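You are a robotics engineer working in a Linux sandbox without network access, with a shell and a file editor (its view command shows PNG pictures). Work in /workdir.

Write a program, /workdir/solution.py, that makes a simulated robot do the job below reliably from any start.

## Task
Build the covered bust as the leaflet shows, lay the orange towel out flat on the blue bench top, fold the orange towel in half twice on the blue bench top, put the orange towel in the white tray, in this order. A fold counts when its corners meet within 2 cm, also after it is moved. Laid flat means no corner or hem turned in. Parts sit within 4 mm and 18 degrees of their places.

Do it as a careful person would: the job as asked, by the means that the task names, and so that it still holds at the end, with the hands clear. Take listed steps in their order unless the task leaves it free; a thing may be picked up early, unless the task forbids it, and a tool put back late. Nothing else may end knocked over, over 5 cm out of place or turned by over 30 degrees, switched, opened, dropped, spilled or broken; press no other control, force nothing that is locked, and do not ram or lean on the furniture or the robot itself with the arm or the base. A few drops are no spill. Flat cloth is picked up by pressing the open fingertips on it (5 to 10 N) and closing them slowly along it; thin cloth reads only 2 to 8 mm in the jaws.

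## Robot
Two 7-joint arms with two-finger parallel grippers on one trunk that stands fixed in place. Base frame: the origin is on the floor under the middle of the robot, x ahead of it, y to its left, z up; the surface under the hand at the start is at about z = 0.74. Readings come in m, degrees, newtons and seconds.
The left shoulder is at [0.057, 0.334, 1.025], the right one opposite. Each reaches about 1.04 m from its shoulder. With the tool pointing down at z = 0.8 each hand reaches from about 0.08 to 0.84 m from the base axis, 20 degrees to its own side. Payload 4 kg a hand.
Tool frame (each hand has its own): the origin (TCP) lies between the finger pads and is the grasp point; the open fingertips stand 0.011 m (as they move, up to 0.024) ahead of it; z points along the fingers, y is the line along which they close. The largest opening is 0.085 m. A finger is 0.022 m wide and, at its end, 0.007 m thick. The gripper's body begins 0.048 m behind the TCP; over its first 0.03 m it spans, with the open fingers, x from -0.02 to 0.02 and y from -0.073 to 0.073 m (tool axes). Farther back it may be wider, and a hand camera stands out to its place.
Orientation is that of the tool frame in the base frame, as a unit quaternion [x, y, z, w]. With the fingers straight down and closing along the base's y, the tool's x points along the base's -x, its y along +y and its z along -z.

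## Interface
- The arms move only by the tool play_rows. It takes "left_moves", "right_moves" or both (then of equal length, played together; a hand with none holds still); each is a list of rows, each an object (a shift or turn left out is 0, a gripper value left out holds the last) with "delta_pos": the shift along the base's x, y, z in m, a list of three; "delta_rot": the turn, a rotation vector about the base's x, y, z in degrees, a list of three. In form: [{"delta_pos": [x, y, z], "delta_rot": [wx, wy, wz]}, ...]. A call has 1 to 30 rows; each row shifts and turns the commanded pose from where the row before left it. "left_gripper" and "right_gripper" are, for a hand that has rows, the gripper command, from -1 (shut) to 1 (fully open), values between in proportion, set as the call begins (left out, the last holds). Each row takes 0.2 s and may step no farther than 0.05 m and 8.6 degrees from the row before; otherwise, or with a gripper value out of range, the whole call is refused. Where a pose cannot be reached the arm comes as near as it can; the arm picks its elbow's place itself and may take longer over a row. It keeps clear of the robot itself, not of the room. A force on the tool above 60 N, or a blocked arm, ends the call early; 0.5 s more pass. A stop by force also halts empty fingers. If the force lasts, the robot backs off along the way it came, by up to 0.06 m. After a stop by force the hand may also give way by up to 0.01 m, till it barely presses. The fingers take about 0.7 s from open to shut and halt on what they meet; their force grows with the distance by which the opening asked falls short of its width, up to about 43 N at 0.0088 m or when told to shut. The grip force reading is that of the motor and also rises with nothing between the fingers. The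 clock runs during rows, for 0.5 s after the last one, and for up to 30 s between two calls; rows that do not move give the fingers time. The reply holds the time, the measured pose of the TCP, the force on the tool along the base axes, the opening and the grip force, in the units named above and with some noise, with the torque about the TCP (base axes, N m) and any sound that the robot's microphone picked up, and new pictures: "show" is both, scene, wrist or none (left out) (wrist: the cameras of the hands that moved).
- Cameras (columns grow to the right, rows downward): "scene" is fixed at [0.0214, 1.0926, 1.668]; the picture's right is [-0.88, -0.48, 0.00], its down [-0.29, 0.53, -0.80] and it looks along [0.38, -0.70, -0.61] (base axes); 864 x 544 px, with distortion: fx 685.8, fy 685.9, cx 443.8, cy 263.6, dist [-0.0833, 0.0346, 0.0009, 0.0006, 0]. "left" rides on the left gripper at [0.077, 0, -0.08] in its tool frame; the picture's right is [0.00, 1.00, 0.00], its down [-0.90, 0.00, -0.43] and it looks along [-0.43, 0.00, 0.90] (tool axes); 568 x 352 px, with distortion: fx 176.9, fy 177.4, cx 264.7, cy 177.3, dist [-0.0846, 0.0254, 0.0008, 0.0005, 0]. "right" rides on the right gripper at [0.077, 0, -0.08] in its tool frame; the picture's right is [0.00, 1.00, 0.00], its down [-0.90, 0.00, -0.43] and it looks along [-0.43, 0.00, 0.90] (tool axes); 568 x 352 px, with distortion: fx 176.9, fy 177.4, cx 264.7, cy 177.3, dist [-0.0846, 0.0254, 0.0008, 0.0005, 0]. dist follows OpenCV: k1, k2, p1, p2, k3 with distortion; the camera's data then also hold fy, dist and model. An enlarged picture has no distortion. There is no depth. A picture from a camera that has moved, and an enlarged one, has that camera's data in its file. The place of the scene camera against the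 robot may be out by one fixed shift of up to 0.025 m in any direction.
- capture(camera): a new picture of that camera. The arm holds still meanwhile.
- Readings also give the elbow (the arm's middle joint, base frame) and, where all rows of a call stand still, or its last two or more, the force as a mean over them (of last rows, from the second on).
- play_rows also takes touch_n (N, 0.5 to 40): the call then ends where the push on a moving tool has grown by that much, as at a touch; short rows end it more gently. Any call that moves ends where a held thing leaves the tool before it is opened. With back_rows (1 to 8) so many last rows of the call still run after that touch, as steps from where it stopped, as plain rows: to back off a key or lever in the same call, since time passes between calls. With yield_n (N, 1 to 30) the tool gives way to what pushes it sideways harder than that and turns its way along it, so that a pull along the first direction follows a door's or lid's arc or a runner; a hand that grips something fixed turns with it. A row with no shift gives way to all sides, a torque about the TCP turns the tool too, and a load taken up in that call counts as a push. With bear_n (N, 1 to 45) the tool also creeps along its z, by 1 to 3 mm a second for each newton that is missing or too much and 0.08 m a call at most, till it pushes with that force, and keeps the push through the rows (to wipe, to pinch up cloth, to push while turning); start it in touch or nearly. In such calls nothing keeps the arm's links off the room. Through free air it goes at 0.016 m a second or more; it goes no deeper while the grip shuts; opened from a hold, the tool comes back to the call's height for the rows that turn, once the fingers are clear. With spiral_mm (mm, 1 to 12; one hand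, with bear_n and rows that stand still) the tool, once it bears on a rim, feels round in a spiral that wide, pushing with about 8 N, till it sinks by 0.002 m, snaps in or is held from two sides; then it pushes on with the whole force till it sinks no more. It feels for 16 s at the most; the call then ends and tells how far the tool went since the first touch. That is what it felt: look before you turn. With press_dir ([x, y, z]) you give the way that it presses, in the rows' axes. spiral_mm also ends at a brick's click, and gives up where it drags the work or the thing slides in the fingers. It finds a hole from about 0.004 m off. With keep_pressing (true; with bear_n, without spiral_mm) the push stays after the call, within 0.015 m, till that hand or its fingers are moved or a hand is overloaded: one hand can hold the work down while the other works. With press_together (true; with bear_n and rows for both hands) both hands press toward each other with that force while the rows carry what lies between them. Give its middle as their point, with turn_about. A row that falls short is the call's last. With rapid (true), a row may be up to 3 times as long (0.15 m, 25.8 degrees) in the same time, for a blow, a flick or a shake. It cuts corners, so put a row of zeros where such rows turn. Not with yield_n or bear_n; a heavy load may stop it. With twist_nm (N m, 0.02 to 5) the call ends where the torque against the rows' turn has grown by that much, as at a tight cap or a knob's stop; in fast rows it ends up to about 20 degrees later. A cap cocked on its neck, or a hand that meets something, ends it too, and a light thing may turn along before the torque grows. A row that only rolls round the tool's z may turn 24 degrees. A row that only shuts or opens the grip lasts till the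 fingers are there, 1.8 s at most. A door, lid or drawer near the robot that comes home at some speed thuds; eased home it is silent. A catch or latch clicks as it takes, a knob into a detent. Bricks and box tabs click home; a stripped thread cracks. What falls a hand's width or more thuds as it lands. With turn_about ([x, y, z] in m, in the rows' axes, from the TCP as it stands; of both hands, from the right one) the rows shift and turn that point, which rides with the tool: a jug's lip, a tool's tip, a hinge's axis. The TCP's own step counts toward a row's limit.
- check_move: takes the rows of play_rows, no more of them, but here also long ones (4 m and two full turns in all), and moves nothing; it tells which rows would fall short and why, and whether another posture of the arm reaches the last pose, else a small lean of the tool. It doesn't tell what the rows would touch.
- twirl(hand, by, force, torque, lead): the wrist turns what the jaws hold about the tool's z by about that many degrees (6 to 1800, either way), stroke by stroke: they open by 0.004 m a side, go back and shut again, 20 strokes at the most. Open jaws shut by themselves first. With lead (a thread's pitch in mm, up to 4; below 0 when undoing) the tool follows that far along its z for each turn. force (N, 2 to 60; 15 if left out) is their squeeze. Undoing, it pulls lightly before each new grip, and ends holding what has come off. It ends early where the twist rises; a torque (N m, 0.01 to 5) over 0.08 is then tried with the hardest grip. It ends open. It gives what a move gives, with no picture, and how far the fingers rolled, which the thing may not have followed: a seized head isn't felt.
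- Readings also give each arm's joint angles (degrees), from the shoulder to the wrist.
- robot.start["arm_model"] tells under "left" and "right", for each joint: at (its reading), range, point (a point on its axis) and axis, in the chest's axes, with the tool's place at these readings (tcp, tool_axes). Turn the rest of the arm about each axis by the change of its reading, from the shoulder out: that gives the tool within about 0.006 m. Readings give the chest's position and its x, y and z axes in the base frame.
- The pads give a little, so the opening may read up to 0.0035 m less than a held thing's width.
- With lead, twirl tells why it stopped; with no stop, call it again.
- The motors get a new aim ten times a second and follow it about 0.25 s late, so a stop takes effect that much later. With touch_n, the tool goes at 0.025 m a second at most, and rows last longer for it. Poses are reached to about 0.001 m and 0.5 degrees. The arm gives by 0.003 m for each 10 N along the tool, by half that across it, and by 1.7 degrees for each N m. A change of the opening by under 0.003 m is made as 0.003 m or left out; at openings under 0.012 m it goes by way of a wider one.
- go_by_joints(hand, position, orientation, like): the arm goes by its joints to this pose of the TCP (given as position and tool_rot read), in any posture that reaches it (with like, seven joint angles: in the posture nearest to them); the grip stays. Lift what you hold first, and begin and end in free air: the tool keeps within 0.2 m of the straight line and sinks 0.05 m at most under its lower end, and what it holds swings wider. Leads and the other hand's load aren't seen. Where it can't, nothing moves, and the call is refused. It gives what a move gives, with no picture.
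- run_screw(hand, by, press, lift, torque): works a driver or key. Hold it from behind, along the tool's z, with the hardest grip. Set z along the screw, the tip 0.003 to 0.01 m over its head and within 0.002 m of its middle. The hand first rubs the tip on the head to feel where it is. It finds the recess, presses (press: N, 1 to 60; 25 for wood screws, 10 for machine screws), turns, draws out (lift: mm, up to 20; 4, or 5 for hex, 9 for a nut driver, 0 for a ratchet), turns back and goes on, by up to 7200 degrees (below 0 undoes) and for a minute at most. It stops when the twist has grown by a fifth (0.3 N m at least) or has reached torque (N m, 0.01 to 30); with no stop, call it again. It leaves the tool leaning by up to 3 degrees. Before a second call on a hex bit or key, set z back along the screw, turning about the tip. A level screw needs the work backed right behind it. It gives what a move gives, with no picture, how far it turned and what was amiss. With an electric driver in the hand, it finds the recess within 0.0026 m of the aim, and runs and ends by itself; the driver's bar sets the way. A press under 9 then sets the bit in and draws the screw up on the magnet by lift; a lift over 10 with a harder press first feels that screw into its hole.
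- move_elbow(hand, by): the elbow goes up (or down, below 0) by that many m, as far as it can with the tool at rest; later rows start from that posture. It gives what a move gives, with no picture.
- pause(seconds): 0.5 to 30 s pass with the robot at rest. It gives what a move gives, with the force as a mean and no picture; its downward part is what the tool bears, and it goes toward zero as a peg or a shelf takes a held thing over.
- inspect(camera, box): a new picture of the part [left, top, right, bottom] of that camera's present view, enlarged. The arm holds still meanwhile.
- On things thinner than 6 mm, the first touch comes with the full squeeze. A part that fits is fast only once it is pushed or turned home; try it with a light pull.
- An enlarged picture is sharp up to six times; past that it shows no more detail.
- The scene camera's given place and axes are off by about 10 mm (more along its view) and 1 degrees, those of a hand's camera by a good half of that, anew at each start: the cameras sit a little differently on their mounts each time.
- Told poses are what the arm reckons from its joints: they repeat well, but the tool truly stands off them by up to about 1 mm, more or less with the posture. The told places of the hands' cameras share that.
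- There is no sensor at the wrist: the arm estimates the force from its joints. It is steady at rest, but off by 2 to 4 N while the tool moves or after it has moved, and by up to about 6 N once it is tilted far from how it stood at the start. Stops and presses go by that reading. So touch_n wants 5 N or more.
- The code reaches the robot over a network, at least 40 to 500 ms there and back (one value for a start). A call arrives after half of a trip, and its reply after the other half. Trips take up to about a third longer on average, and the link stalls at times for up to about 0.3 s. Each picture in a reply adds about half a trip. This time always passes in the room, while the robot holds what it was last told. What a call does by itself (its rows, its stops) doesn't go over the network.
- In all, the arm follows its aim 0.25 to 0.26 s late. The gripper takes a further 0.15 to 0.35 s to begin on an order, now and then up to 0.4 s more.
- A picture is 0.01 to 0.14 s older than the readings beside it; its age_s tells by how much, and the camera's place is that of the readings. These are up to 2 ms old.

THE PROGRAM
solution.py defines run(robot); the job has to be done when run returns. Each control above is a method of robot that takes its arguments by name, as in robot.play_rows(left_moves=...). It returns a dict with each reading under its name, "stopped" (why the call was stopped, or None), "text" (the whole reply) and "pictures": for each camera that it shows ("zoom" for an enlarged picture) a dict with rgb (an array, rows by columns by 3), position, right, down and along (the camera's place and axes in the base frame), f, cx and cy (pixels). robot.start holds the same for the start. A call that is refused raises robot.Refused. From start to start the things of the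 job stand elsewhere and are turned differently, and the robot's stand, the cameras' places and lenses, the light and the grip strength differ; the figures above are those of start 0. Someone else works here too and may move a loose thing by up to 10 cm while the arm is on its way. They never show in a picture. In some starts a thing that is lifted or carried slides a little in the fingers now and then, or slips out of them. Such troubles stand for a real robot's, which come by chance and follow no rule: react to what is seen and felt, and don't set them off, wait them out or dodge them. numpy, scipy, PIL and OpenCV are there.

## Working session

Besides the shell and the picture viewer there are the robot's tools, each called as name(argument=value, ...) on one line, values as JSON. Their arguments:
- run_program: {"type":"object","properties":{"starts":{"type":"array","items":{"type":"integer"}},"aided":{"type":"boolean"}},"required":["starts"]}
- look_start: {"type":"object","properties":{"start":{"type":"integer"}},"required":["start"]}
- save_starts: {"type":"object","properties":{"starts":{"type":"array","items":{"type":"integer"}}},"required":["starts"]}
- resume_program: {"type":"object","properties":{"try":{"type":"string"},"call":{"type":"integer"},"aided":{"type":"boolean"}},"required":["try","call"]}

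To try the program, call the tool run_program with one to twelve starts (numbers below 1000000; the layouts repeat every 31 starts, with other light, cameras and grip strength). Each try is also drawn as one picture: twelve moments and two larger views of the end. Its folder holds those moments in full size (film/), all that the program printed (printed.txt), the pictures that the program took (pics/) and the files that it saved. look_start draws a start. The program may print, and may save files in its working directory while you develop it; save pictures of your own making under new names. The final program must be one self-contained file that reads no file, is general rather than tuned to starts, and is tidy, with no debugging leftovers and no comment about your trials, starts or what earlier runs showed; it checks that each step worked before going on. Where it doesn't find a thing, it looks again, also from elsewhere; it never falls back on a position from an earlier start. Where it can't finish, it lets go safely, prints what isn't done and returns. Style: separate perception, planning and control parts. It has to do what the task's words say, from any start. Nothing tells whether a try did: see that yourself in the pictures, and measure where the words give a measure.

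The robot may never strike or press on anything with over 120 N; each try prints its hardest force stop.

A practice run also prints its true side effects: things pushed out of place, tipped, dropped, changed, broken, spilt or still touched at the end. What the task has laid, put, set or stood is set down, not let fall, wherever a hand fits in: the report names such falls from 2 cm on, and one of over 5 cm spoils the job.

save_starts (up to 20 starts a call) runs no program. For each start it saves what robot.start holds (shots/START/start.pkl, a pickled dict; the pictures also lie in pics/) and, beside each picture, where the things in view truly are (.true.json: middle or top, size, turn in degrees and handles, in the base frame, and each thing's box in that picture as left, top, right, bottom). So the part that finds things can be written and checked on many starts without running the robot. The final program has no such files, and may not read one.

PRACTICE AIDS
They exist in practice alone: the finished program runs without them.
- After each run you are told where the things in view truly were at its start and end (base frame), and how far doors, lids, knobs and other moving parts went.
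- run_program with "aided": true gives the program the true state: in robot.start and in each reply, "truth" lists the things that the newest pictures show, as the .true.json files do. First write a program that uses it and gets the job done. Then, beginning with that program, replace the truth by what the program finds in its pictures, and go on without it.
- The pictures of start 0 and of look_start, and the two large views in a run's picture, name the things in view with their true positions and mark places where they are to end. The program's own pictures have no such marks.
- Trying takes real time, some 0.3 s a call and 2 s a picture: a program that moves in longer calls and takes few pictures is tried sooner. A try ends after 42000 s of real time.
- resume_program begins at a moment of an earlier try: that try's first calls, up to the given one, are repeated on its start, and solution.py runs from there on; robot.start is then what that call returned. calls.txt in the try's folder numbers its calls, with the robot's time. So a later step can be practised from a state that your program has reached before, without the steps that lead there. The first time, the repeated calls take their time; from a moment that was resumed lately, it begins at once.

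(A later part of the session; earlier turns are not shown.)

```bash
cd /workdir && cat dev/f.py; echo ------; cat dev/g.py; echo ------; cat dev/e23.py; echo ------; cat dev/e22.py; echo -----; cat dev/e16.py; echo ----; cat dev/x.py; echo ----; cat dev/dbg.py; cat mk.sh
```

```text
def tip_reach(o): return np.interp(o,[0,0.02,0.04,0.06,0.085],[0.0238,0.0232,0.0215,0.018,0.011])
def pad_at(point,az,roll,lean,o=0.0):
    att=np.r_[az+roll,lean*direction(az)];R=tool_rotation(att);y=R.apply([0,1,0])
    return np.array(point)-R.apply(UP)*tip_reach(o)+y*np.sign(y[2])*o/2,att
def joints(A,h): log(h,A.reading[h+'_joint angles'],1000*A.position(h),A.attitude(h),'F',A.force(h),'w',round(1000*A.width(h),1))
def shot(A,h,p,r,tag):
    v=A.look(h,np.array(p),r);save(cv2.resize(v.rgb[:,108:460],(330,330)),tag);log(f'#{A.robot.n} {tag} {tc()}');return v
def true_corners(): return np.array(TRUTH['orange towel']['own_corners'])
def true_front(): return TRUTH['white tray']['centre'][0]-0.20 if 'blue bench top_top' not in TRUTH else TRUTH['blue bench top_top']['top'][0]-0.36
def fold1_over(T,c,ends,m=0.01,release=SIDE):
    A=T.arms;f=first_fold(c,T.site);F=true_front();span=np.linalg.norm(f.holds['left'][0].spot-f.holds['right'][0].spot)
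    T.take(c,f.holds);site=T.site._replace(front=F,middle=m);yaws={h:90*s for h,s in SIDE.items()}
    ho=paths_across_front(site,span,yaws,[(-0.045,0.16),(-0.045,0.05)])
    A.follow({h:[raised(f.holds[h][1],0.16),*ho[h]] for h in SIDE},step=0.02,turn=6,rest=2)
    A.follow(paths_across_front(site,span,yaws,[(0.02,0.025)]),step=0.015)
    th=np.degrees(np.arcsin((ends[0]-ends[1])/span));mid=np.array([F+np.mean(ends),m])
    A.follow({h:[hand_over(h,mid+[dx,0]+s*span/2*direction(90-th),z,yaws[h]-th,site) for dx,z in((-0.025,0.02),(0,0.008))] for h,s in SIDE.items()},step=0.015)
    T.site=site;T.let_go(release,(1,0));T.folds=1;T.near=np.array([F+0.06,m]);return th
def under(A,h,xy,az,roll,lean=60,o=0.07,low=0.035,pic=None):
    P=lambda dx,z,o:pad_at(at_height(np.array(xy)+[dx,0],z),az,roll,lean,o)
    ok=A.follow({h:[P(-0.05,0.15,o),P(-0.05,0.03,o)]},opening=o);joints(A,h)
    ok&=A.follow({h:[P(-0.05,-low,o),P(-0.004,-low,o)]},step=0.012,touch_n=8);joints(A,h)
    if pic: pic('open')
    for z,k in((-0.6*low,0.72),(-0.25*low,0.45),(0,0.2),(0.002,0)):
        A.follow({h:[P(-0.002,z,k*o)]},step=0.008,opening=k*o,rest=1)
    A.grip([h],0,rest=2);joints(A,h);return ok
------
def flip(T,F,AZ=30,L=72,L1=75,extra=0.004,inset=0.018,top=0.09):
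    A=T.arms;K=true_corners();kr=K[np.argsort(K[:,1])[:2]].mean(0);kl=K[np.argsort(K[:,1])[2:]].mean(0)
    along=unit((kl-kr)[:2]);mid=(kl+kr)[:2]/2;mirror=lambda p:p-2*((p-mid)@along)*along;ahead=turned(along,-90)
    xy=np.array([F-0.011,kl[1]-inset]);az1=2*heading(ahead)-AZ
    under(A,'right',xy,AZ,90,L)
    spot=(A.position('left')+A.rotation('left').apply(UP)*SHUT_FINGERTIP)[:2];y0=A.yaw['left'];dy=178;q1=mirror(spot)+0.003*along
    def W(u):
        z=np.interp(u,[0,0.08,0.25,0.45,0.75,0.92,1],np.array([0,0.04,0.095,0.115,0.058,0.02,0.01])*[1,*[top/0.115]*4,1,1]);s=np.interp(u,[0,0.08,0.25,0.5,0.92,1],[0,0.12,0.32,0.55,0.95,1])
        return {'right':pad_at(at_height(xy+(mirror(xy)-extra*along-xy)*u,0.003+z),AZ+(az1-AZ)*u,90-180*s,L+(L1-L)*u),'left':hand_over('left',spot+(q1-spot)*u-0.005*np.sin(np.pi*u)*ahead,0.006+z,y0+dy*s,T.site)}
    for us in((0.08,0.16,0.25,0.35,0.45),(0.6,0.75),(0.84,0.92,1)):
        log(A.follow({h:[W(u)[h] for u in us] for h in SIDE},step=0.015,turn=6))
    joints(A,'left');joints(A,'right');T.let_go(['left'],ahead,0.012)
    A.follow({'left':[raised(A.waypoint('left'),0.08),viewpoint(at_height([F+0.09,-0.05],0),np.r_[200,10,-15],0.36,10)]});
    tip=at_height(mirror(xy)-extra*along,0.013)
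    A.follow({'right':[pad_at(tip,az1,-90,L1,0.012)]},step=0.005,opening=0.012,rest=2);joints(A,'right')
    A.follow({'right':[pad_at(tip-np.r_[0.04*direction(az1),z],az1,-90,L1,0.012) for z in(0,-0.06)]},step=0.008)
    shot(A,'left',at_height([F+0.08,-0.05],0),0.13,'free');log('PACKET',packet(),tw())
    return along
------
def flip2(T,F,hem=0,pitch=0,AZ=30,L=72,L1=75,extra=0.004,inset=0.018,top=0.09,ltop=0.09,pics=True):
    A=T.arms;K=true_corners();kr=K[np.argsort(K[:,1])[:2]].mean(0);kl=K[np.argsort(K[:,1])[2:]].mean(0)
    along=unit((kl-kr)[:2]);mid=(kl+kr)[:2]/2;mirror=lambda p:p-2*((p-mid)@along)*along;ahead=turned(along,-90)
    xy=np.array([F-0.011,kl[1]-inset]);az1=2*heading(ahead)-AZ
    under(A,'right',xy,AZ,90,L)
    if hem:
        spot=kl[:2]+0.126*ahead-hem*along;p=Pinch(spot,-along,hem+0.005);y0=heading(ahead)+180;w=hand_over('left',spot,0,y0,T.site)
        A.follow({'left':approaches({'left':(p,w)})['left'][:2]},opening=p.opening);A.follow({'left':approaches({'left':(p,w)})['left'][2:]},step=0.014);A.pinch({'left':p});dy=0;q1=mirror(spot)+0.004*along;joints(A,'left')
    else: spot=(A.position('left')+A.rotation('left').apply(UP)*SHUT_FINGERTIP)[:2];y0=A.yaw['left'];dy=178;q1=mirror(spot)-0.002*ahead
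    def W(u):
        z=lambda top:np.interp(u,[0,0.08,0.25,0.45,0.75,0.92,1],np.array([0,0.04,0.095,0.115,0.058,0.02,0.01])*[1,*[top/0.115]*4,1,1]);s=np.interp(u,[0,0.08,0.25,0.5,0.92,1],[0,0.12,0.32,0.55,0.95,1])
        lean=-pitch*np.interp(u,[0,0.25,0.5,0.8,1],[0,0.6,1,1,0.3])*direction(y0+180+dy*s) if dy else pitch*u*-along
        return {'right':pad_at(at_height(xy+(mirror(xy)-extra*along-xy)*u,0.003+z(top)),AZ+(az1-AZ)*u,90-180*s,L+(L1-L)*u),'left':hand_over('left',spot+(q1-spot)*u-0.005*np.sin(np.pi*u)*ahead,0.006+z(ltop),y0+dy*s,T.site,lean)}
    for us in((0.08,0.16,0.25),(0.35,0.45),(0.6,0.75),(0.84,0.92,1)):
        log(A.follow({h:[W(u)[h] for u in us] for h in SIDE},step=0.015,turn=6))
        if pics: wrist(A,'left',f'flip{us[-1]}',0.1)
    joints(A,'left');joints(A,'right');T.let_go(['left'],-along if hem else ahead,0.024 if hem else 0.012)
    A.follow({'left':[raised(A.waypoint('left'),0.08),viewpoint(at_height([F+0.09,-0.05],0),np.r_[180,10,-15],0.36,10)]})
    tip=at_height(mirror(xy)-extra*along,0.013)
    A.follow({'right':[pad_at(tip,az1,-90,L1,0.012)]},step=0.005,opening=0.012,rest=2)
    A.follow({'right':[pad_at(tip-np.r_[0.04*direction(az1),z],az1,-90,L1,0.012) for z in(0,-0.06)]},step=0.008)
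    shot(A,'left',at_height([F+0.08,-0.07],0),0.13,'free');log('PACKET',packet(),tw());return along
def run(robot):
    S,A,P=setup(robot);v=variant();T=Towel(P);T.near=np.array([T.site.front+0.18,T.site.middle]);c=T.see();F=true_front()
    o=[dict(pitch=30),dict(hem=0.026),dict(pitch=0)][v%3]
    th=-fold1_over(T,c,(0.098,0.14),m=0.04,release=SIDE if o.get('hem') else ['right'])
    if o.get('hem'): T.see()
    else: A.look('right',at_height([F,0.04],0),0.3)
    layers();flip2(T,F,**o)
------
def push(T,F,along,where,inset):
    A=T.arms;K=true_corners().mean(0)[:2];ahead=turned(along,-90);grab=K+inset*along
    if where==0: spot,yaw=K+0.155*along+0.08*ahead,heading(ahead)+90
    else: spot,yaw=K+0.09*along+0.09*ahead,heading(ahead)+180
    w=hand_over('left',spot,0.006+SHUT_FINGERTIP*0-0.009,yaw,T.site)
    A.follow({'left':[raised(w,0.1),raised(w,0.03)]},opening=0.075);A.follow({'left':[raised(w,0.007)]},step=0.01)
    A.drag({'left':np.array([F-0.022-grab[0],0])},0.075);joints(A,'left');A.shift('left',0.05*UP,step=0.015)
    A.follow({'left':[raised(A.waypoint('left'),0.05),viewpoint(at_height([F+0.05,-0.05],0),np.r_[200,10,-15],0.38,10)]});shot(A,'left',at_height([F+0.05,-0.07],0),0.14,'pushed');log('PACKET',packet(),tw())
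def stow3(T,F,along,inset,aerial):
    A=T.arms;h='right';K=true_corners().mean(0)[:2];xy=np.array([F-0.009,K[1]+inset]);az0=-10;tray=np.array(TRUTH['white tray']['centre'][:2])
    under(A,h,xy,az0,-90,72);shot(A,'left',at_height([F+0.05,-0.07],0),0.14,'taken');log('PACKET',packet(),tw())
    A.go('left',*viewpoint(at_height([F+0.12,-0.2],0),np.r_[170,10,-25],0.45,10))
    end=tray+[0.0935-inset-0.01,-0.056];th0=heading(along)-90
    P=lambda p,z,th,lean:pad_at(at_height(p,z),az0+th-th0,-90,lean)
    if aerial:
        way=direction(-55);path=[P(xy,0.05,th0,55),P(xy+[0.03,0.02],0.13,th0+10,25),P(xy+[0.06,0.02],0.21,th0+30,10),P(end-0.27*way,0.21,90,10),P(end-0.2*way,0.15,90,15),P(end-0.12*way,0.08,90,25),P(end-0.05*way,0.05,90,35),P(end,0.022,90,42)];cuts=(3,5,6,8)
    else:
        path=[P(xy+[0.0,-0.01],0.035,th0+3,55)]+[P(xy+(end-xy)*u,z,th0+(90-th0)*k,l) for u,z,k,l in((0.08,0.05,0.15,35),(0.2,0.055,0.4,22),(0.35,0.055,0.62,22),(0.5,0.06,0.77,25),(0.7,0.06,0.9,30),(0.88,0.05,0.97,36),(1,0.022,1,42))];cuts=(3,5,6,8)
    for a,b in zip((0,)+cuts,cuts):
        log(A.follow({h:path[a:b]},step=0.015,turn=6));joints(A,h);shot(A,'left',A.position(h)+[-0.03,0.08,-0.06],0.17,f'drag{b}')
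    log('PACKET',packet(),tw());az=az0+90-th0;tip=at_height(end,0.022)
    A.follow({h:[pad_at(tip,az,-90,42,0.018)]},step=0.005,opening=0.018,rest=2)
    A.follow({h:[pad_at(tip-np.r_[d*direction(az),-z],az,-90,42,0.018) for d,z in((0.025,0.015),(0.04,0.08))]},step=0.008)
    T.near=tray;T.folds=2;T.see();shot(A,'right',at_height(tray,0),0.16,'tray');log('PACKET',packet(),tw(),TRUTH['white tray']['centre'])
def run(robot):
    S,A,P=setup(robot);v=variant();T=Towel(P);T.near=np.array([T.site.front+0.18,T.site.middle]);c=T.see();F=true_front()
    th=-fold1_over(T,c,(0.098,0.14),m=0.04,release=['right'])
    scene(A,'halved',r=90,p=at_height([F+0.06,0.04],0));layers()
    along=flip(T,F);push(T,F,along,v%2,0.045);stow3(T,F,along,0.045,v%2)
-----
def packet():
    c=np.array(TRUTH['orange towel']['own_corners'])*1000;c=c[IDS];return (c-np.r_[c[:,:2].mean(0),740]).round().astype(int).T.tolist()
def layers():
    global IDS
    c=np.array(TRUTH['orange towel']['own_corners']);o=np.argsort(c[:,1]);r,l=o[:2],o[2:]
    r=r[np.argsort(-c[r,2])];l=l[np.argsort(c[l,2])];IDS=[*r,*l];log('HALVED',packet())
def endview(T):
    A=T.arms;T.see();log('PACKET',packet());save(cv2.resize(A.look('right' if T.near[1]<=0 else 'left',at_height(T.near,0),0.15).rgb[:,108:460],(330,330)),'end')
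def single(T,c,insets,openings,bias=0.004):
    A=T.arms;h='right';site=T.site;q,_=c.quadrilateral
    along=unit(q[0]+q[3]-q[1]-q[2]);across=turned(along,-90)
    for k,(inset,op) in enumerate(zip(insets,openings)):
        spot=q[2:].mean(0)-inset*across-bias*along
        yaw=unwound(h,at_height(spot,0),np.r_[heading(across)+180,0,0])[0];swing=-90-heading(across);w=fingertips_at(spot,np.r_[yaw,0,0]);p=Pinch(spot,opening=op)
        if k==0: T.take(c,{h:(p,w)})
        else:
            A.grip([h],0.02,rest=2);A.shift(h,0.035*UP,step=0.012);A.follow({h:[raised(w,0.035)]},opening=op);wrist(A,h,'ridge',0.07);A.follow({h:[raised(w,0.007)]},step=0.01);A.pinch({h:p})
        wrist(A,h,'pinched',0.07)
    th=np.degrees(np.arctan((0.068-inset)/0.094))
    W=lambda p,z,sh,k=0:fingertips_at(np.array(p),np.r_[yaw+sh*swing+k*th,(1-k)*th*turned(across,sh*swing)],z)
    H=0.22;y=site.middle;f=site.front
    log(A.follow({h:[W(spot,H,0),W(spot,H,0.5),W(spot,H,1),W([f-0.045,y],H,1),W([f-0.045,y],0.06,1)]},step=0.02,turn=6,rest=2));scene(A,'edge',r=90,p=A.position(h)-0.1*UP)
    log(A.follow({h:[W([f+0.02,y],0.035,1,0.7),W([f+0.05,y],0.03,1,1),W([f+H-0.03,y],0.025,1,1),W([f+H,y],0.012,1,1)]},step=0.015));wrist(A,h,'laid',0.12)
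    T.let_go([h],(1,0))
def inair(T,c,lift,h):
    A=T.arms;f=second_fold(c,T.site);holds={h:(p._replace(opening=0.06),w) for h,(p,w) in f.holds.items()}
    T.come_down(c,holds);A.shift('left',0.045*UP,step=0.015);A.pinch({'right':holds['right'][0]})
    A.follow({'right':[raised(holds['right'][1],lift)]},step=0.008,rest=2)
    wrist(A,'left','ridge',0.07);A.follow({'left':[raised(holds['left'][1],h)]},step=0.012)
    for o in(0.04,0.025,0.012,0): A.grip(['left'],o,rest=2)
    wrist(A,'left','pinched',0.07)
    log(A.follow(f.hoist,step=0.02,turn=6,rest=2),A.width('left'),A.width('right'));scene(A,'edge',r=90,p=A.position('right')-0.1*UP);log(A.follow(f.lay,step=0.015));wrist(A,'right','laid',0.12)
    T.let_go(SIDE,(1,0))
def run(robot):
    S,A,P=setup(robot);T=Towel(P);T.folds=1;v=variant();T.near=np.array([T.site.front+0.13,T.site.middle])
    c=T.see();layers()
    [lambda:single(T,c,(0.044,),(0.055,)),lambda:single(T,c,(0.054,),(0.06,)),lambda:inair(T,c,0.022,0.008)][v%3]()
    T.folds=2;T.near=np.array([T.site.front+0.13,T.site.middle]);endview(T)
----

_n=[0]
def save(im,tag):
    im=np.ascontiguousarray(im);cv2.putText(im,tag,(5,20),0,0.55,(255,255,0),1)
    _n[0]+=1;cv2.imwrite(f'x{_n[0]:02d}.png',im[...,::-1])
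def tc():
    t=TRUTH['orange towel'];return f"{np.round(1000*(np.array(t['own_corners'])-[0,0,.74])).astype(int).tolist()} open {t['lies_open']} top {1000*(t['top_z']-.74):.0f}"
def scene(A,tag='',p=None,r=45,h='left'):
    S=A.robot;p=A.position(h)+A.rotation(h).apply([0,0,0.02]) if p is None else p;L=S.start['pictures']['scene'];x=p-L['position']
    u=np.array([x@L['right'],x@L['down']])/(x@L['along'])*L['f']+[L['cx'],L['cy']]
    im=S.inspect(camera='scene',box=[int(max(u[0]-r,0)),int(max(u[1]-r,0)),int(min(u[0]+r,864)),int(min(u[1]+r,544))])['pictures']['zoom']['rgb']
    save(cv2.resize(np.ascontiguousarray(im[:,160:704]),(330,330),interpolation=cv2.INTER_AREA),tag);log(f'#{S.n} {tag} {tc()} w {A.width("left")*1000:.1f} {A.width("right")*1000:.1f}')
def wrist(A,h,tag,r=0.04):
    v=A.look(h,A.position(h)+A.rotation(h).apply([0,0,0.02]),r);save(cv2.resize(v.rgb[:,108:460],(330,330)),tag);log(f'#{A.robot.n} {tag} {tc()} w {A.width("left")*1000:.1f} {A.width("right")*1000:.1f}')
def lr(spots):
    s=sorted(spots,key=lambda p:-p[1]);return dict(zip(SIDE,s))
def drag(A,spots,shifts,force=5,rows=8):
    w={h:hand_over(h,spots[h],0,SIDE[h]*90) for h in spots}
    A.follow({h:[leaned_to_reach(h,*raised(w[h],0.1)),raised(w[h],0.03)] for h in w},opening=0.012)
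    A.follow({h:[raised(w[h],0.006)] for h in w},step=0.012)
    A.grip(spots,0.012,rest=4,bear_n=force,press_dir=[0,0,-1])
    A.reading=A.robot.play_rows(**{h+'_moves':[{'delta_pos':[*(np.array(shifts[h])/rows).tolist(),0]}]*rows for h in spots},bear_n=force,press_dir=[0,0,-1])
    log('dragged',[(1000*(A.position(h)-w[h][0]),A.force(h)) for h in w])
    A.follow({h:[raised(A.waypoint(h),0.05)] for h in w},step=0.02)
def corners(T):
    c=T.see();q,_=c.quadrilateral();o=q[np.argsort(q[:,0])];return c,lr(o[:2]),lr(o[2:])
def variant():
    f='/workdir/dev/variant.txt';v=int(open(f).read());open(f,'w').write(str(v+1));log('VARIANT',v);return v
def gather(A,ws,opening,force=7,steps=4):
    A.follow({h:[leaned_to_reach(h,*raised(w,0.12)),raised(w,0.04)] for h,w in ws.items()},opening=opening)
    A.follow({h:[raised(w,0.008)] for h,w in ws.items()},step=0.014)
    A.grip(ws,opening,rest=5,bear_n=force,press_dir=[0,0,-1])
    for s in range(1,steps+1): A.grip(ws,opening*(1-s/steps),rest=2,bear_n=force,press_dir=[0,0,-1])
def release(A,hs,out,opening=0.024):
    o=np.r_[out,0]
    A.follow({h:[(A.position(h)+o*opening/2,None)] for h in hs},step=0.008,opening=opening,rest=2)
    A.follow({h:[(A.position(h)+o*0.03+z*UP,None) for z in(0,0.05)] for h in hs},step=0.008)
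def fold1(A,T):
    c,N,F=corners(T)
    M={h:(N[h]+F[h])/2 for h in SIDE};u=unit(M['left']-M['right']);span=np.linalg.norm(M['left']-M['right'])-0.034
    ws={h:hand_over(h,M[h]-SIDE[h]*0.017*u,0,heading(u)-90+SIDE[h]*90) for h in SIDE}
    gather(A,ws,0.05)
    A.follow({h:[raised(ws[h],0.16)] for h in SIDE},step=0.02)
    f,m=T.site
    def play(*c,**k): return A.follow({h:[hand_over(h,np.array([f+a,m+SIDE[h]*span/2]),z,SIDE[h]*90) for a,z in c] for h in SIDE},**k)
    play((-0.045,0.16),(-0.045,0.05),step=0.02,rest=2);scene(A,'edge',r=100)
    play((0.02,0.025),(0.13,0.02),(0.16,0.008),step=0.015)
    release(A,SIDE,[1,0])
    T.near=np.array([f+0.12,m]);T.see();log(f'#{A.robot.n} FOLD1',tc())
def fold2(A,T,force=8,op=0.05):
    c,N,F=corners(T);f,m=T.site
    mid=(sum(N.values())+sum(F.values()))/4;u=unit(N['left']+F['left']-N['right']-F['right']);v=turned(u,-90)
    span=0.11;sg={'left':-1,'right':1};ws={}
    for h,s in sg.items():
        spot=mid+s*v*span/2
        ws[h]=fingertips_at(spot,unwound(h,at_height(spot,0),np.r_[heading(v)+180,v*(32 if s<0 else 0)]))
    swing=-90-heading(v)
    def turnp(sh,z,x): return {h:fingertips_at(x+turned(sg[h]*v*span/2,sh*swing),np.r_[ws[h][1][0]+sh*swing,(1-sh)*turned(ws[h][1][1:],sh*swing)+sh*np.array([0,-SIDE[h]*(24 if sg[h]<0 else 6)])],z) for h in SIDE}
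    P_=[turnp(0,0.22,mid),turnp(.5,0.22,mid),turnp(1,0.22,mid)]
    gather(A,ws,op,force);wrist(A,'left','pinched2',0.06);wrist(A,'right','pinched2',0.06)
    log(A.follow({h:[p[h] for p in P_] for h in SIDE},step=0.02,turn=6))
    def play(*c,**k): return A.follow({h:[turnp(1,z,np.array([f+a,m]))[h] for a,z in c] for h in SIDE},**k)
    scene(A,'up2',r=90,p=A.position('right')-0.1*UP)
    log(play((-0.045,0.22),(-0.045,0.06),step=0.02,rest=2));scene(A,'edge2',r=90,p=A.position('right')-0.1*UP)
    log(play((0.02,0.03),(0.19,0.025),(0.22,0.012),step=0.015));wrist(A,'right','end2',0.09)
    release(A,SIDE,[1,0],0.03);T.near=np.array([f+0.13,m]);T.see();log(f'#{A.robot.n} FOLD2',tc())
def tipoff(o): return np.interp(o,[0,0.02,0.04,0.06,0.085],[0.0238,0.0232,0.0215,0.018,0.011])
def stow(A,T,v):
    c,N,F=corners(T);f,m=T.site;h='right';tray=T.place.plan.tray
    e,near=(F['left']+F['right'])/2,(N['left']+N['right'])/2;inw=unit(near-e)
    o,leans,force=[(0.072,(4,4,5,7,10,12,12),7),(0.05,(6,7,9,13,16,16),7),(0.08,(3,3,3,3,3,3,3),10)][v];d=o-0.006
    yaw=heading(inw)%360-270;n=len(leans)-1
    def pose(k,z=0.004):
        op=o*(1-k/n);att=np.r_[yaw,leans[k]*inw];R=tool_rotation(att);y=R.apply([0,1,0]);y*=np.sign(y[:2]@inw)
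        return at_height(e+d*inw,z)-y*op/2-R.apply(UP)*tipoff(op),att
    A.follow({h:[raised(pose(0),0.12),raised(pose(0),0.04)]},opening=o);A.follow({h:[raised(pose(0),0.006)]},step=0.014)
    pr=dict(bear_n=force,press_dir=[0,0,-1]);A.grip([h],o,rest=5,**pr);log('z',1000*(A.position(h)-pose(0)[0]),A.reading['right_torque'])
    for k in range(1,n+1):
        dp=pose(k)[0]-pose(k-1)[0];dr=(tool_rotation(pose(k)[1])*tool_rotation(pose(k-1)[1]).inv()).as_rotvec(degrees=True)
        A.reading=A.robot.play_rows(right_moves=[{'delta_pos':[dp[0],dp[1],0],'delta_rot':dr.tolist()},{'delta_pos':[0,0,0]}],right_gripper=gripper_command(o*(1-k/n)),**pr)
        if k in(n//2,n): wrist(A,h,f'k{k}',0.09);log('z',1000*(A.position(h)-pose(k)[0]),A.reading['right_torque'])
    A.follow({h:[hand_over(h,e+a*inw,z,yaw) for a,z in((d+0.005,0.05),(d+0.03,0.11),(0.15,0.2))]},step=0.02);scene(A,'up3',r=90,p=A.position(h)-0.1*UP)
    def play(*c,**k): return A.follow({h:[hand_over(h,np.array([a,tray[1]+0.003]),z,-90) for a,z in c]},**k)
    L=0.1875-d;t=tray[0];play((f-0.04,0.2),(f-0.04,L-0.02),step=0.02,turn=6,rest=2);scene(A,'hang',r=90,p=A.position(h)-0.08*UP)
    play((f+0.04,0.08),(t+0.0,0.055),(t+0.095-d,0.015),step=0.012);wrist(A,h,'end3',0.09)
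    A.follow({h:[(A.position(h)+[0.03,0,0],None)]},step=0.008,opening=0.06,rest=2);A.follow({h:[raised(A.waypoint(h),0.06)]},step=0.01)
    T.near=tray[:2];T.see();log(f'#{A.robot.n} STOW',tc(),TRUTH['white tray']['centre'])
def stow2(A,T,v,crease=None):
    c,N,F=corners(T);log('STANDING',tc());f,m=T.site;h='right';tray=T.place.plan.tray
    e,near=(F['left']+F['right'])/2,(N['left']+N['right'])/2;inw=unit(near-e);yaw=heading(inw)%360-270
    log('edge',1000*e,1000*crease)
    w=hand_over(h,crease,0,yaw)
    A.follow({h:[raised(w,0.12),raised(w,0.06)]},opening=0.06);wrist(A,h,'above',0.1);A.follow({h:[raised(w,0.006)]},step=0.014)
    for o in(0.04,0.02,0): A.grip([h],o,rest=2)
    wrist(A,h,'regrasp',0.09);t=tray[0]
    if v==0:
        A.follow({h:[hand_over(h,crease+a*inw,z,yaw) for a,z in((0.005,0.05),(0.04,0.12),(0.12,0.2))]},step=0.02);scene(A,'up3',r=90,p=A.position(h)-0.1*UP)
        def play(*c,**k): return A.follow({h:[hand_over(h,np.array([a,tray[1]+0.003]),z,-90) for a,z in c]},**k)
        play((f-0.04,0.2),(f-0.04,0.12),step=0.02,turn=6,rest=2)
        play((f+0.04,0.07),(t+0.0,0.05),(t+0.075,0.015),step=0.012);out=[1,0]
    else:
        end=np.array([t,tray[1]-0.078]);L=np.linalg.norm(end-crease);way=unit(end-crease);th0=wrap(heading(-inw)-heading(way));P=[]
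        for s in np.linspace(0,L,15)[1:]:
            p=crease+way*s;th=2*np.degrees(np.arctan(np.tan(np.radians(th0/2))*np.exp(-s/0.11)))
            z=np.interp(p[1]-tray[1],[-0.078,0,0.06,0.15,0.2],[0.016,0.035,0.05,0.05,0.02])
            P.append(hand_over(h,p,z,heading(way)+th-90))
        A.follow({h:P[:8]},step=0.015);scene(A,'rim',r=90,p=A.position(h)-0.03*UP);A.follow({h:P[8:]},step=0.015);out=[0,-1]
    wrist(A,h,'end3',0.09);o=np.r_[out,0]
    A.follow({h:[(A.position(h)+o*0.008,None)]},step=0.008,opening=0.02,rest=2);A.follow({h:[(A.position(h)+o*0.012+0.03*UP,None),(A.position(h)+o*0.012+0.07*UP,None)]},step=0.01)
    T.near=tray[:2];T.see();log(f'#{A.robot.n} STOW',tc(),TRUTH['white tray']['centre'])
----

import pickle,time
TRUTH={};G={};LOG=open('log.txt','w',buffering=1)
def log(*a): print(*a,file=LOG)
np.set_printoptions(precision=1,suppress=True,linewidth=200)
class Spy:
    """dev wrapper: keeps truth, prints stops"""
    def __init__(s,r):
        s._r=r;s.Refused=r.Refused;s.start=dict(r.start);s.note(r.start);s.n=0;s.last=r.start
        if 'left_position' not in s.start or not {'left','right','scene'}<=set(s.start.get('pictures') or {}):
            pics={h:s.note(r.capture(camera=h))['pictures'][h] for h in('left','right','scene')}
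            s.start=dict(r.pause(seconds=0.5));s.start['pictures']=pics;s.n=4
        G['spy']=s
    def note(s,r):
        for t in r.get('truth') or []: TRUTH[t['name']+('_top' if 'top' in t else '')]=t
        if 'left_position' in r: s.last=r
        if 'short' in (r.get('text') or '') and 'left_position' in r: log('  SHORT',[x for x in r['text'].split('\n') if 'short' in x][0][:200])
        if r.get('stopped'): log('  STOP',r['time_s'],r['stopped'].split('; the comm')[0])
        return r
    def __getattr__(s,n):
        f=getattr(s._r,n)
        def call(**k):
            s.n+=1;return s.note(f(**k))
        return call
def st(A,h):
    r=A.reading;return f"t={r['time_s']} p={r[h+'_position']} F={r[h+'_force']} w={r[h+'_width']} ff={r[h+'_finger_force']}"
def tw():
    t=TRUTH['orange towel'];c=np.array(t['own_corners']);d=np.linalg.norm(c[:,None]-c,axis=2)*1000;return f"{np.round(1000*(c-[0,0,.74])).astype(int).tolist()} open {t['lies_open']} top {1000*(t['top_z']-.74):.0f}"+(f" SPREAD {d.max():.0f}" if d.max()<80 else f" PAIRS {np.sort(d,1)[:,1].max():.0f}" if np.sort(d,1)[:,1].max()<50 else '')
NAMES={'stand':'bust stand','cover':'clear dust cover','plinth':'walnut plinth','neck':'grey bust neck','head':'grey bust head'}
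def debug(msg,thing=None,pose=None,level=0.0):
    r=G['spy'].last;o=f"#{G['spy'].n} t{r['time_s']:.0f} {msg}"
    if thing is not None:
        o+=' '+thing.name
        t=TRUTH.get(NAMES[thing.name])
        if pose is None: o+=' None'
        elif t:
            y=t['yaw']+180;q=np.array(t['centre'][:2])+direction(y)*{'head':-0.0192,'neck':-0.0062}.get(thing.name,0)
            o+=f" true-est {(q-pose[:2])*1000} z {(t['foot_top_z'][0]-0.74-level)*1000:.0f} yaw {wrap(y-pose[2],thing.period or 360) if thing is not COVER else 0:.1f} tilt {t['tilt']}"
        else: o+=f" {pose*[1000,1000,1]}"
    log(o+f" | w {r['left_width']*1000:.1f} F {r['left_force']} j7 {r['left_joint angles'][6]:.0f}")
_v=[0]
def debug_view(view,cloth):
    _v[0]+=1;pickle.dump((view.picture,view.bench_tone,TRUTH['orange towel'],G['arms'].mount[min(SIDE,key=lambda h:np.linalg.norm(G['arms'].position(h)-view.origin))]),open(f'top{_v[0]:02d}.pkl','wb'))
    q,m=cloth.quadrilateral
    log(f"#{G['spy'].n} t{G['spy'].last['time_s']:.0f} VIEW{_v[0]} {tw()} area {cloth.area/.10275:.2f} whole {cloth.whole} misfit {m*1000:.0f} sides {np.linalg.norm(q-np.roll(q,1,0),axis=1)*1000}")
def setup(robot,bust=True):
    """survey and bust, or the state that an earlier try saved"""
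    import os
    S=Spy(robot);A=G['arms']=Arms(S);P=Workplace(A)
    if robot.start['time_s']>1:
        import glob
        for f in sorted(glob.glob('/workdir/runs/*/state.pkl'))[::-1]:
            d=pickle.load(open(f,'rb'))
            if np.linalg.norm(d['poses'][0][:2]-TRUTH['blue bench top_top']['top'][:2]-[-0.055,0.29])<0.004: break
        log('state',f)
        A.mount,A.bench_tone=d['mount'],d['tone'];P.plan=BenchPlan.__new__(BenchPlan);P.plan.__dict__=d['plan'];P.plan.grid=Grid((0.15, -0.95), (1.25, 0.95), 0.005)
        P.poses=dict(zip(P.poses,d['poses']));P.built=list(Bust.order);return S,A,P
    P.survey()
    try: Bust(P).build()
    except Trouble as e: log('BUST FAILED',e);A.set_down()
    pickle.dump(dict(mount=A.mount,tone=A.bench_tone,plan={k:v for k,v in P.plan.__dict__.items() if k not in('views','grid')},poses=list(P.poses.values())),open('state.pkl','wb'))
    log(f'#{S.n} BUST DONE');return S,A,P
#!/bin/bash
cd /workdir; cat src/*.py > dev/sol.py; cat src/*.py dev/dbg.py > solution.py; for f in "$@"; do cat dev/$f.py >> solution.py; done; python3 -c "import ast;ast.parse(open('solution.py').read())"
```

```bash
cd /workdir && cat src/25_bench.py; sed -n 1,248p src/60_bust.py; cat dev/d1.py; cat tools/final.py
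```

```text
# ======================================================================================
# Perception: the plan of the bench
# ======================================================================================

TRAY_HALF = np.array([0.133, 0.108])  # of its floor


class Grid:
    """A raster over the bench; rows run along x and columns along y."""

    def __init__(self, low, high, cell):
        self.low, self.cell = np.array(low, float), cell
        self.shape = tuple(np.round((np.array(high) - self.low) / cell).astype(int))

    def spots(self, mask):
        return self.low + np.argwhere(mask) * self.cell

    def outline(self, contour):
        return self.low + contour.reshape(-1, 2)[:, ::-1] * self.cell

    def sample(self, image, spots):
        cells = np.clip(np.round((np.asarray(spots) - self.low) / self.cell).astype(int), 0, np.array(self.shape) - 1)
        return image[cells[..., 0], cells[..., 1]]

    def disc(self, width):
        return disc(int(width / self.cell) | 1)

    def draw(self, view, image, height=0.0):
        """What the view's image shows on the level so high over the bench."""
        basis = np.c_[[0, self.cell, 0], [self.cell, 0, 0], at_height(self.low, height) - view.origin]
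        matrix = np.array([[view.f, 0, view.middle[0]], [0, view.f, view.middle[1]], [0, 0, 1]]) @ view.axes.T @ basis
        drawn = cv2.warpPerspective(image, matrix, self.shape[::-1], flags=cv2.WARP_INVERSE_MAP | cv2.INTER_NEAREST)
        rows, columns = np.ogrid[:self.shape[0], :self.shape[1]]
        drawn[matrix[2, 0] * columns + matrix[2, 1] * rows + matrix[2, 2] < 0.02] = 0
        return drawn

    def share(self, views, material, height=0.0):
        """For each cell, the share of the views that take it in and show that material there."""
        seen = sum(self.draw(view, np.ones(view.rgb.shape[:2], np.uint8), height) for view in views)
        return sum(self.draw(view, view.shows(material), height) for view in views) / np.maximum(seen, 1)


class BenchPlan:
    """Where the bench top, the tray, the leaflet and the towel are."""

    def __init__(self, views):
        self.views = views
        self.grid = grid = Grid((0.15, -0.95), (1.25, 0.95), 0.005)
        bare = cv2.morphologyEx((grid.share(views, "clear") > 0.15).astype(np.uint8), cv2.MORPH_OPEN, disc(5))
        if not bare.any():
            raise Trouble("the bench top was not found")
        self.top = cv2.fillPoly(np.zeros_like(bare), [cv2.convexHull(max(contours_of(bare), key=cv2.contourArea))], 1)
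        self.towel = self.top & (grid.share(views, "orange", 0.01) > 0.5)
        self.tray, self.in_tray = None, np.zeros_like(bare)
        self.find_tray(views)
        covered = self.top & (1 - bare) & (grid.share(views, "white", 0.015) > 0.3)
        covered = cv2.morphologyEx(covered, cv2.MORPH_CLOSE, grid.disc(0.02))
        self.leaflet = np.zeros_like(bare)
        for contour in contours_of(cv2.morphologyEx(covered & (1 - self.in_tray), cv2.MORPH_OPEN, grid.disc(0.015))):
            if cv2.contourArea(contour) * grid.cell ** 2 > 0.008:
                cv2.fillPoly(self.leaflet, [contour], 1)

    def find_tray(self, views, height=0.015):
        """Take the tray's pose, with x along its long side, from these views. False if they do not show it."""
        grid = self.grid
        pale = grid.share(views, "white", height) + grid.share(views, "stone", height) > 0.6
        solid = cv2.morphologyEx(self.top & pale & (grid.share(views, "clear") < 0.15), cv2.MORPH_CLOSE, grid.disc(0.01))
        solid = cv2.morphologyEx(cv2.drawContours(solid, contours_of(solid), -1, 1, cv2.FILLED), cv2.MORPH_OPEN, grid.disc(0.08))
        for contour in contours_of(solid):
            middle, sides, angle = cv2.minAreaRect(grid.outline(contour).astype(np.float32))
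            if np.abs(np.sort(sides) - [0.23, 0.28]).max() < 0.04 and cv2.contourArea(contour) * grid.cell ** 2 > 0.05:
                self.tray = np.r_[middle, wrap(angle + 90 * (sides[0] < sides[1]), 180)]
                self.in_tray = cv2.dilate(cv2.fillPoly(np.zeros_like(solid), [contour], 1), grid.disc(0.03))
                return True
        return False

    def columns(self):
        """The leaflet and the tray's rim as obstacles. The leaflet leans back from its foot."""
        rim = [self.grid.outline(contour[::4]) for contour in contours_of(self.leaflet)]
        columns = [[*spot, 0.012, BENCH_Z + 0.27] for spots in rim for spot in spots]
        if self.tray is not None:
            corners = placed(np.array([[1, 1, 0], [-1, 1, 0], [-1, -1, 0], [1, -1, 0]]) * np.r_[TRAY_HALF + 0.004, 0], self.tray)
            spots = np.linspace(corners, np.roll(corners, 1, axis=0), 20, endpoint=False).reshape(-1, 3)
            columns += [[*spot[:2], 0.005, BENCH_Z + 0.03] for spot in spots]
        return np.reshape(columns, (-1, 4))

    def tray_holds(self, spots):
        return self.tray is not None and bool((np.abs(turned(spots - self.tray[:2], -self.tray[2])) < TRAY_HALF + 0.006).all())

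    def room(self, spots):
        """How far the spots are from the bench's edge and from the towel."""
        free = self.top & (1 - self.towel)
        return self.grid.sample(cv2.distanceTransform(free, cv2.DIST_L2, 5), spots) * self.grid.cell

    def patches(self, material):
        """The middles of the small patches of that material on the bench."""
        mask = cv2.erode(self.top, disc(5)) & (self.grid.share(self.views, material, 0.015) > 0.5)
        mask &= 1 - (self.in_tray | cv2.dilate(self.leaflet, disc(3)))
        return [self.grid.outline(contour).mean(axis=0) for contour in contours_of(cv2.morphologyEx(mask, cv2.MORPH_OPEN, disc(3)))
                if 0.0003 < cv2.contourArea(contour) * self.grid.cell ** 2 < 0.005]


# ======================================================================================
# Job: the bust
# ======================================================================================


class Bust:
    """Builds the bust on its stand with the left hand and covers it."""

    hand = "left"
    order = (*PARTS, COVER)

    def __init__(self, place):
        self.place, self.arms, self.poses = place, place.arms, place.poses
        self.nose_seen = False

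    def build(self):
        built = self.place.built
        for _ in range(24):
            goal = self.check_stand()
            if len(built) == len(self.order):
                return
            self.add(self.order[len(built)], goal)
        raise Trouble(f"the {self.order[min(len(built), 3)].name} could not be put in its place")

    def sight(self, thing):
        """Look at the thing from above, and more widely if it is not at its last place. Returns the view, or None."""
        near = {STAND: 0.1, COVER: 0.14}.get(thing, 0.06)
        for radius in (near, near + 0.12, near) if self.poses[thing] is not None else ():
            view = self.place.view_of(self.hand, self.poses[thing], radius, 0.36 if thing is COVER else 0.3)
            others = [pose for other, pose in self.poses.items()
                      if other in PARTS and other not in (thing, *self.place.built) and pose is not None]
            pose = find([view], thing, taken=others)
            debug('sight', thing, pose)
            if pose is not None:
                moved = np.linalg.norm(pose[:2] - self.poses[thing][:2])
                self.poses[thing] = pose if thing is not STAND else np.r_[pose[:2], self.poses[thing][2]]
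                if moved < 0.03:
                    return view
            elif radius > near:
                break
        return None

    def locate(self, thing):
        """Find the thing wherever it is, and stand it up if it has fallen over. Returns a view of it."""
        view = self.sight(thing)
        for _ in range(5):
            if view is None:
                self.place.survey(SURVEY[1:4])
                view = self.sight(thing)
            if view is None and thing in PARTS:
                self.poses[thing] = None
                self.stand_up(thing)
                view = self.sight(thing)
        if view is None:
            raise Trouble(f"the {thing.name} was not found upright")
        return view

    def covered(self):
        """Whether the cover shows on the stand."""
        view = self.place.view_of(self.hand, self.poses[STAND], 0.14, 0.4)
        debug('cover check', COVER, find([view], COVER, 0.014), 0.014)
        return not gone(view, COVER, *seat_pose(COVER, self.poses[STAND]))

    def check_stand(self):
        """Look at the stand and at what was last put on it. Returns the pose that the next thing is to have."""
        built = self.place.built
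        if COVER in built:
            if self.covered():
                return None
            built.remove(COVER)
        view = self.locate(STAND)
        nose = nose_heading(view, self.poses[STAND])
        if nose is not None and not (self.nose_seen and abs(wrap(nose - self.poses[STAND][2])) < 3):
            self.poses[STAND][2], self.nose_seen = nose, True
        debug(f'nose {nose}')
        if not self.nose_seen:
            raise Trouble("the lettering of the stand was not found")
        while built and not self.shows_seated(view, built[-1]):
            view = self.place.view_of(self.hand, self.poses[STAND], 0.07, 0.25, (-0.04, 0))
            if not self.shows_seated(view, built[-1]):
                self.poses[built.pop()] = None
        thing = self.order[len(built)]
        goal, level = seat_pose(thing, self.poses[STAND])
        peg = None if thing is COVER else find_peg(view, goal, level + HOLDS[thing].peg)
        debug(f'peg {None if peg is None else 1000 * (peg - goal[:2])}')
        return goal if peg is None else np.r_[peg, goal[2]]

    def shows_seated(self, view, part):
        pose, level = seat_pose(part, self.poses[STAND])
        inside = silhouette(view, part, pose, level, 0.003)
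        share = (mask_of(view, part)[::3, ::3] & inside).sum() / max(inside.sum(), 1)
        debug(f'seated {part.name} {share:.2f}')
        return share > 0.7

    def add(self, thing, goal):
        """One try at taking the thing and setting it in its place."""
        arms, hand, place, hold = self.arms, self.hand, self.place, HOLDS[thing]
        rise, level = 0.16 if thing is COVER else hold.peg + 0.03, hold.seat[1]
        self.locate(thing)
        grasp, goal, gap = choose_grasp(hand, thing, self.poses[thing], goal, level, rise, place.obstacles(thing, *place.built))
        debug(f'grasp {grasp} gap {gap:.3f}')
        if gap < 0.004:
            self.make_room(thing)
            return
        position, attitude = hand_on(hand, thing, grasp, goal, level) if self.pick(thing, grasp) else (None, None)
        if position is None:
            return
        if (self.carry(thing, (position + rise * UP, attitude))
                and not gone(arms.look(hand, at_height(self.poses[STAND], 0.02), 0.09), STAND, self.poses[STAND])
                and self.insert(thing, position)):
            self.let_go(thing)
            debug('released', thing, goal, level)
            place.built.append(thing)
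        elif self.holds(thing):
            if np.linalg.norm((arms.position(hand) - position)[:2]) < 0.02:
                arms.go(hand, np.r_[arms.position(hand)[:2], position[2] + rise], step=0.01)
            self.put_down(thing, grasp, self.poses[thing])
        else:
            debug('LOST')
            arms.go(hand, at_height(arms.position(hand), max(0.24, arms.position(hand)[2] - BENCH_Z)), opening=FULL_OPENING)

    def holds(self, thing):
        return abs(self.arms.width(self.hand) - HOLDS[thing].width) < 0.006

    def pick(self, thing, grasp):
        """Close the hand on the upright thing. False if it is not where it was seen."""
        arms, hand, hold = self.arms, self.hand, HOLDS[thing]
        position, attitude = hand_on(hand, thing, grasp, self.poses[thing])
        above = (0.04 if thing is COVER else thing.height + 0.045 - hold.point[2]) * UP
        if not self.place.travel(hand, (position + above, attitude), opening=hold.opening):
            arms.go_home()
            return False
        if gone(arms.look(hand, position, 0.06), thing, self.poses[thing]):
            debug('gone')
            return False
        if arms.follow({hand: [(position + 0.6 * above, attitude), (position, attitude)]}, step=0.01, touch_n=10):
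            arms.grip([hand], hold.width + 0.003, rest=2)
            arms.grip([hand], 0, rest=3)
            debug('gripped')
            if self.holds(thing):
                return True
        self.let_go(thing)
        return False

    def carry(self, thing, goal):
        arms, hand, balls = self.arms, self.hand, thing.solid.balls
        turn = Rotation.from_euler("z", self.poses[thing][2], degrees=True)
        load = np.c_[(arms.rotation(hand).inv() * turn).apply(balls[:, :3] - HOLDS[thing].point), balls[:, 3] + 0.002]
        arrived = self.place.travel(hand, goal, thing, load, step=0.025, turn=6)
        debug(f'carried {arrived}')
        return arrived and self.holds(thing)

    def insert(self, thing, seat):
        """Feel for the seat with the held thing, straight down so as not to tip it, and press it home.

        The thing may have slid in the fingers, so a stop well below another one also counts as the seat.
        """
        arms, hand, depth = self.arms, self.hand, HOLDS[thing].peg
        if not arms.go(hand, seat + (depth + 0.025) * UP, step=0.005, touch_n=8):
            arms.shift(hand, 0.02 * UP)
            return False
        stops, offsets = [], list(turned(probe_offsets(), arms.yaw[hand]))
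        while offsets and self.holds(thing):
            spot = seat[:2] + offsets.pop(0)
            highest = max([height for height, _ in stops], default=depth)
            arms.go(hand, np.r_[spot, arms.position(hand)[2]], rest=1)
            arms.go(hand, np.r_[spot, seat[2] - 0.001], step=0.002, touch_n=7)
            debug(f'probe {(spot - seat[:2]) * 1000} {1000 * (arms.position(hand) - seat)}')
            for force, sunk in ((15, 0.001), (22, 0.003)) if thing in PARTS else ():
                if arms.position(hand)[2] < seat[2] + highest - sunk:
                    arms.grip([hand], 0, rest=6, bear_n=force, press_dir=DOWN)
                    debug(f'pressed {1000 * (arms.position(hand) - seat)}')
            height = arms.position(hand)[2] - seat[2]
            if height < max(0.5 * depth, highest - 0.7 * depth):
                return height > -0.012 and self.holds(thing)
            stops.append((height, spot - seat[:2]))
            lowest, offset = min(stops, key=lambda stop: stop[0])
            if lowest < height - 0.7 * depth and len(stops) < 30:
                offsets.insert(0, offset)
            arms.go(hand, np.r_[spot, seat[2] + height + depth + 0.003], step=0.01)
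        return False

    def let_go(self, thing):
        self.arms.grip([self.hand], HOLDS[thing].opening, rest=4)
        self.arms.shift(self.hand, 0.06 * UP, step=0.02)

    def put_down(self, thing, grasp, pose):
        """Stand the held thing on the bench."""
        position, attitude = hand_on(self.hand, thing, grasp, pose)
        self.carry(thing, (position + 0.04 * UP, attitude))
        self.arms.go(self.hand, position - 0.004 * UP, attitude, step=0.003, touch_n=7)
        self.let_go(thing)
        self.poses[thing] = pose

    def make_room(self, thing):
        """Move away the loose thing that stands nearest to this one, or else this one itself."""
        place = self.place
        loose = [other for other in self.order if other not in place.built and self.poses[other] is not None]
        loose.sort(key=lambda other: (other is thing, np.linalg.norm(self.poses[other][:2] - self.poses[thing][:2])))
        for other in loose:
            self.locate(other)
            pose, columns = self.poses[other], place.obstacles(other)
            spot = free_spots(place.plan, place.obstacles())[0]
            grasp, goal, gap = choose_grasp(self.hand, other, pose, np.r_[spot, pose[2]], 0.0, 0.03, columns)
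            if gap > 0.002 and self.pick(other, grasp):
                self.put_down(other, grasp, goal)
                return

    def stand_up(self, part):
        """One try at finding a fallen part and standing it up."""
        arms, hand, place = self.arms, self.hand, self.place
        for spot in sorted(place.plan.patches(part.material), key=lambda spot: np.linalg.norm(spot - [0.5, 0.25]))[:4]:
            if not reachable(hand, *leaned_to_reach(hand, at_height(spot, 0.1), np.array([120.0, 0, 0]))):
                continue
            views = [place.view_of(hand, spot, 0.07, 0.24, 0.13 * direction(angle)) for angle in (90, 180, 270)]
            fallen = find_fallen(views + [place.view_of(hand, spot, 0.07)], part, spot)
            debug(f'fallen {spot * 1000} {None if fallen is None else (fallen[0].apply(UP) * 100, fallen[1] * 1000)}', part, np.r_[spot, 0])
            if fallen is None:
                continue
            columns = place.obstacles(part)
            free = free_spots(place.plan, columns)[0]
            moves = righting_moves(hand, part, *fallen, free, columns)
            for taking, setting, width in islice(moves, 25):
                back = [end[0] - 0.06 * tool_rotation(end[1]).apply(UP) for end in (taking, setting)]
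                high = [(at_height(end[0], 0.14), end[1]) for end in (taking, setting)]
                if arms.can_follow({hand: [high[0], taking, *high, setting]}):
                    break
            else:
                continue
            debug(f'righting {taking} {setting} {width}')
            if not (place.travel(hand, (back[0], taking[1]), opening=width + 0.018) or arms.go(hand, back[0], taking[1])):
                return
            arms.go(hand, *taking, step=0.008, touch_n=10)
            arms.grip([hand], width + 0.003, rest=2)
            arms.grip([hand], 0, rest=3)
            debug('righting grip')
            if arms.width(hand) > width / 2:
                arms.shift(hand, 0.06 * UP, step=0.02)
                load = np.array([[0, 0, 0.01, 0.06]])
                if place.travel(hand, (setting[0] + 0.025 * UP, setting[1]), part, load, step=0.025, turn=6):
                    arms.go(hand, setting[0] - 0.004 * UP, step=0.004, touch_n=6)
            debug(f'righting set {1000 * (arms.position(hand) - setting[0])}')
            arms.grip([hand], min(width + 0.03, FULL_OPENING), rest=4)
            arms.shift(hand, -0.07 * arms.rotation(hand).apply(UP), step=0.015)
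            self.poses[part] = np.r_[free, 0]
            return


def run(robot):
    S,A,P=setup(robot);A.go_home();T=Towel(P)
    try: T.fold_and_stow();log('DONE')
    except Trouble as e: log(e)
    A.go_home();log('covered',Bust(P).covered());A.go_home()
"""src -> solution.py with all debug statements stripped"""
import ast,glob
s=''.join(open(f).read() for f in sorted(glob.glob('/workdir/src/*.py')));L=s.split('\n');drop=set()
isdbg=lambda n:isinstance(n,ast.Expr) and isinstance(n.value,ast.Call) and getattr(n.value.func,'id','').startswith('debug')
for n in ast.walk(ast.parse(s)):
    if isdbg(n) or isinstance(n,ast.If) and all(map(isdbg,n.body)) and not n.orelse: drop|=set(range(n.lineno-1,n.end_lineno))
s='\n'.join(l for i,l in enumerate(L) if i not in drop).rstrip()+'\n';ast.parse(s);assert 'debug' not in s and 'TRUTH' not in s
open('/workdir/solution.py','w').write(s);print(len(s.split('\n')),'lines')
```

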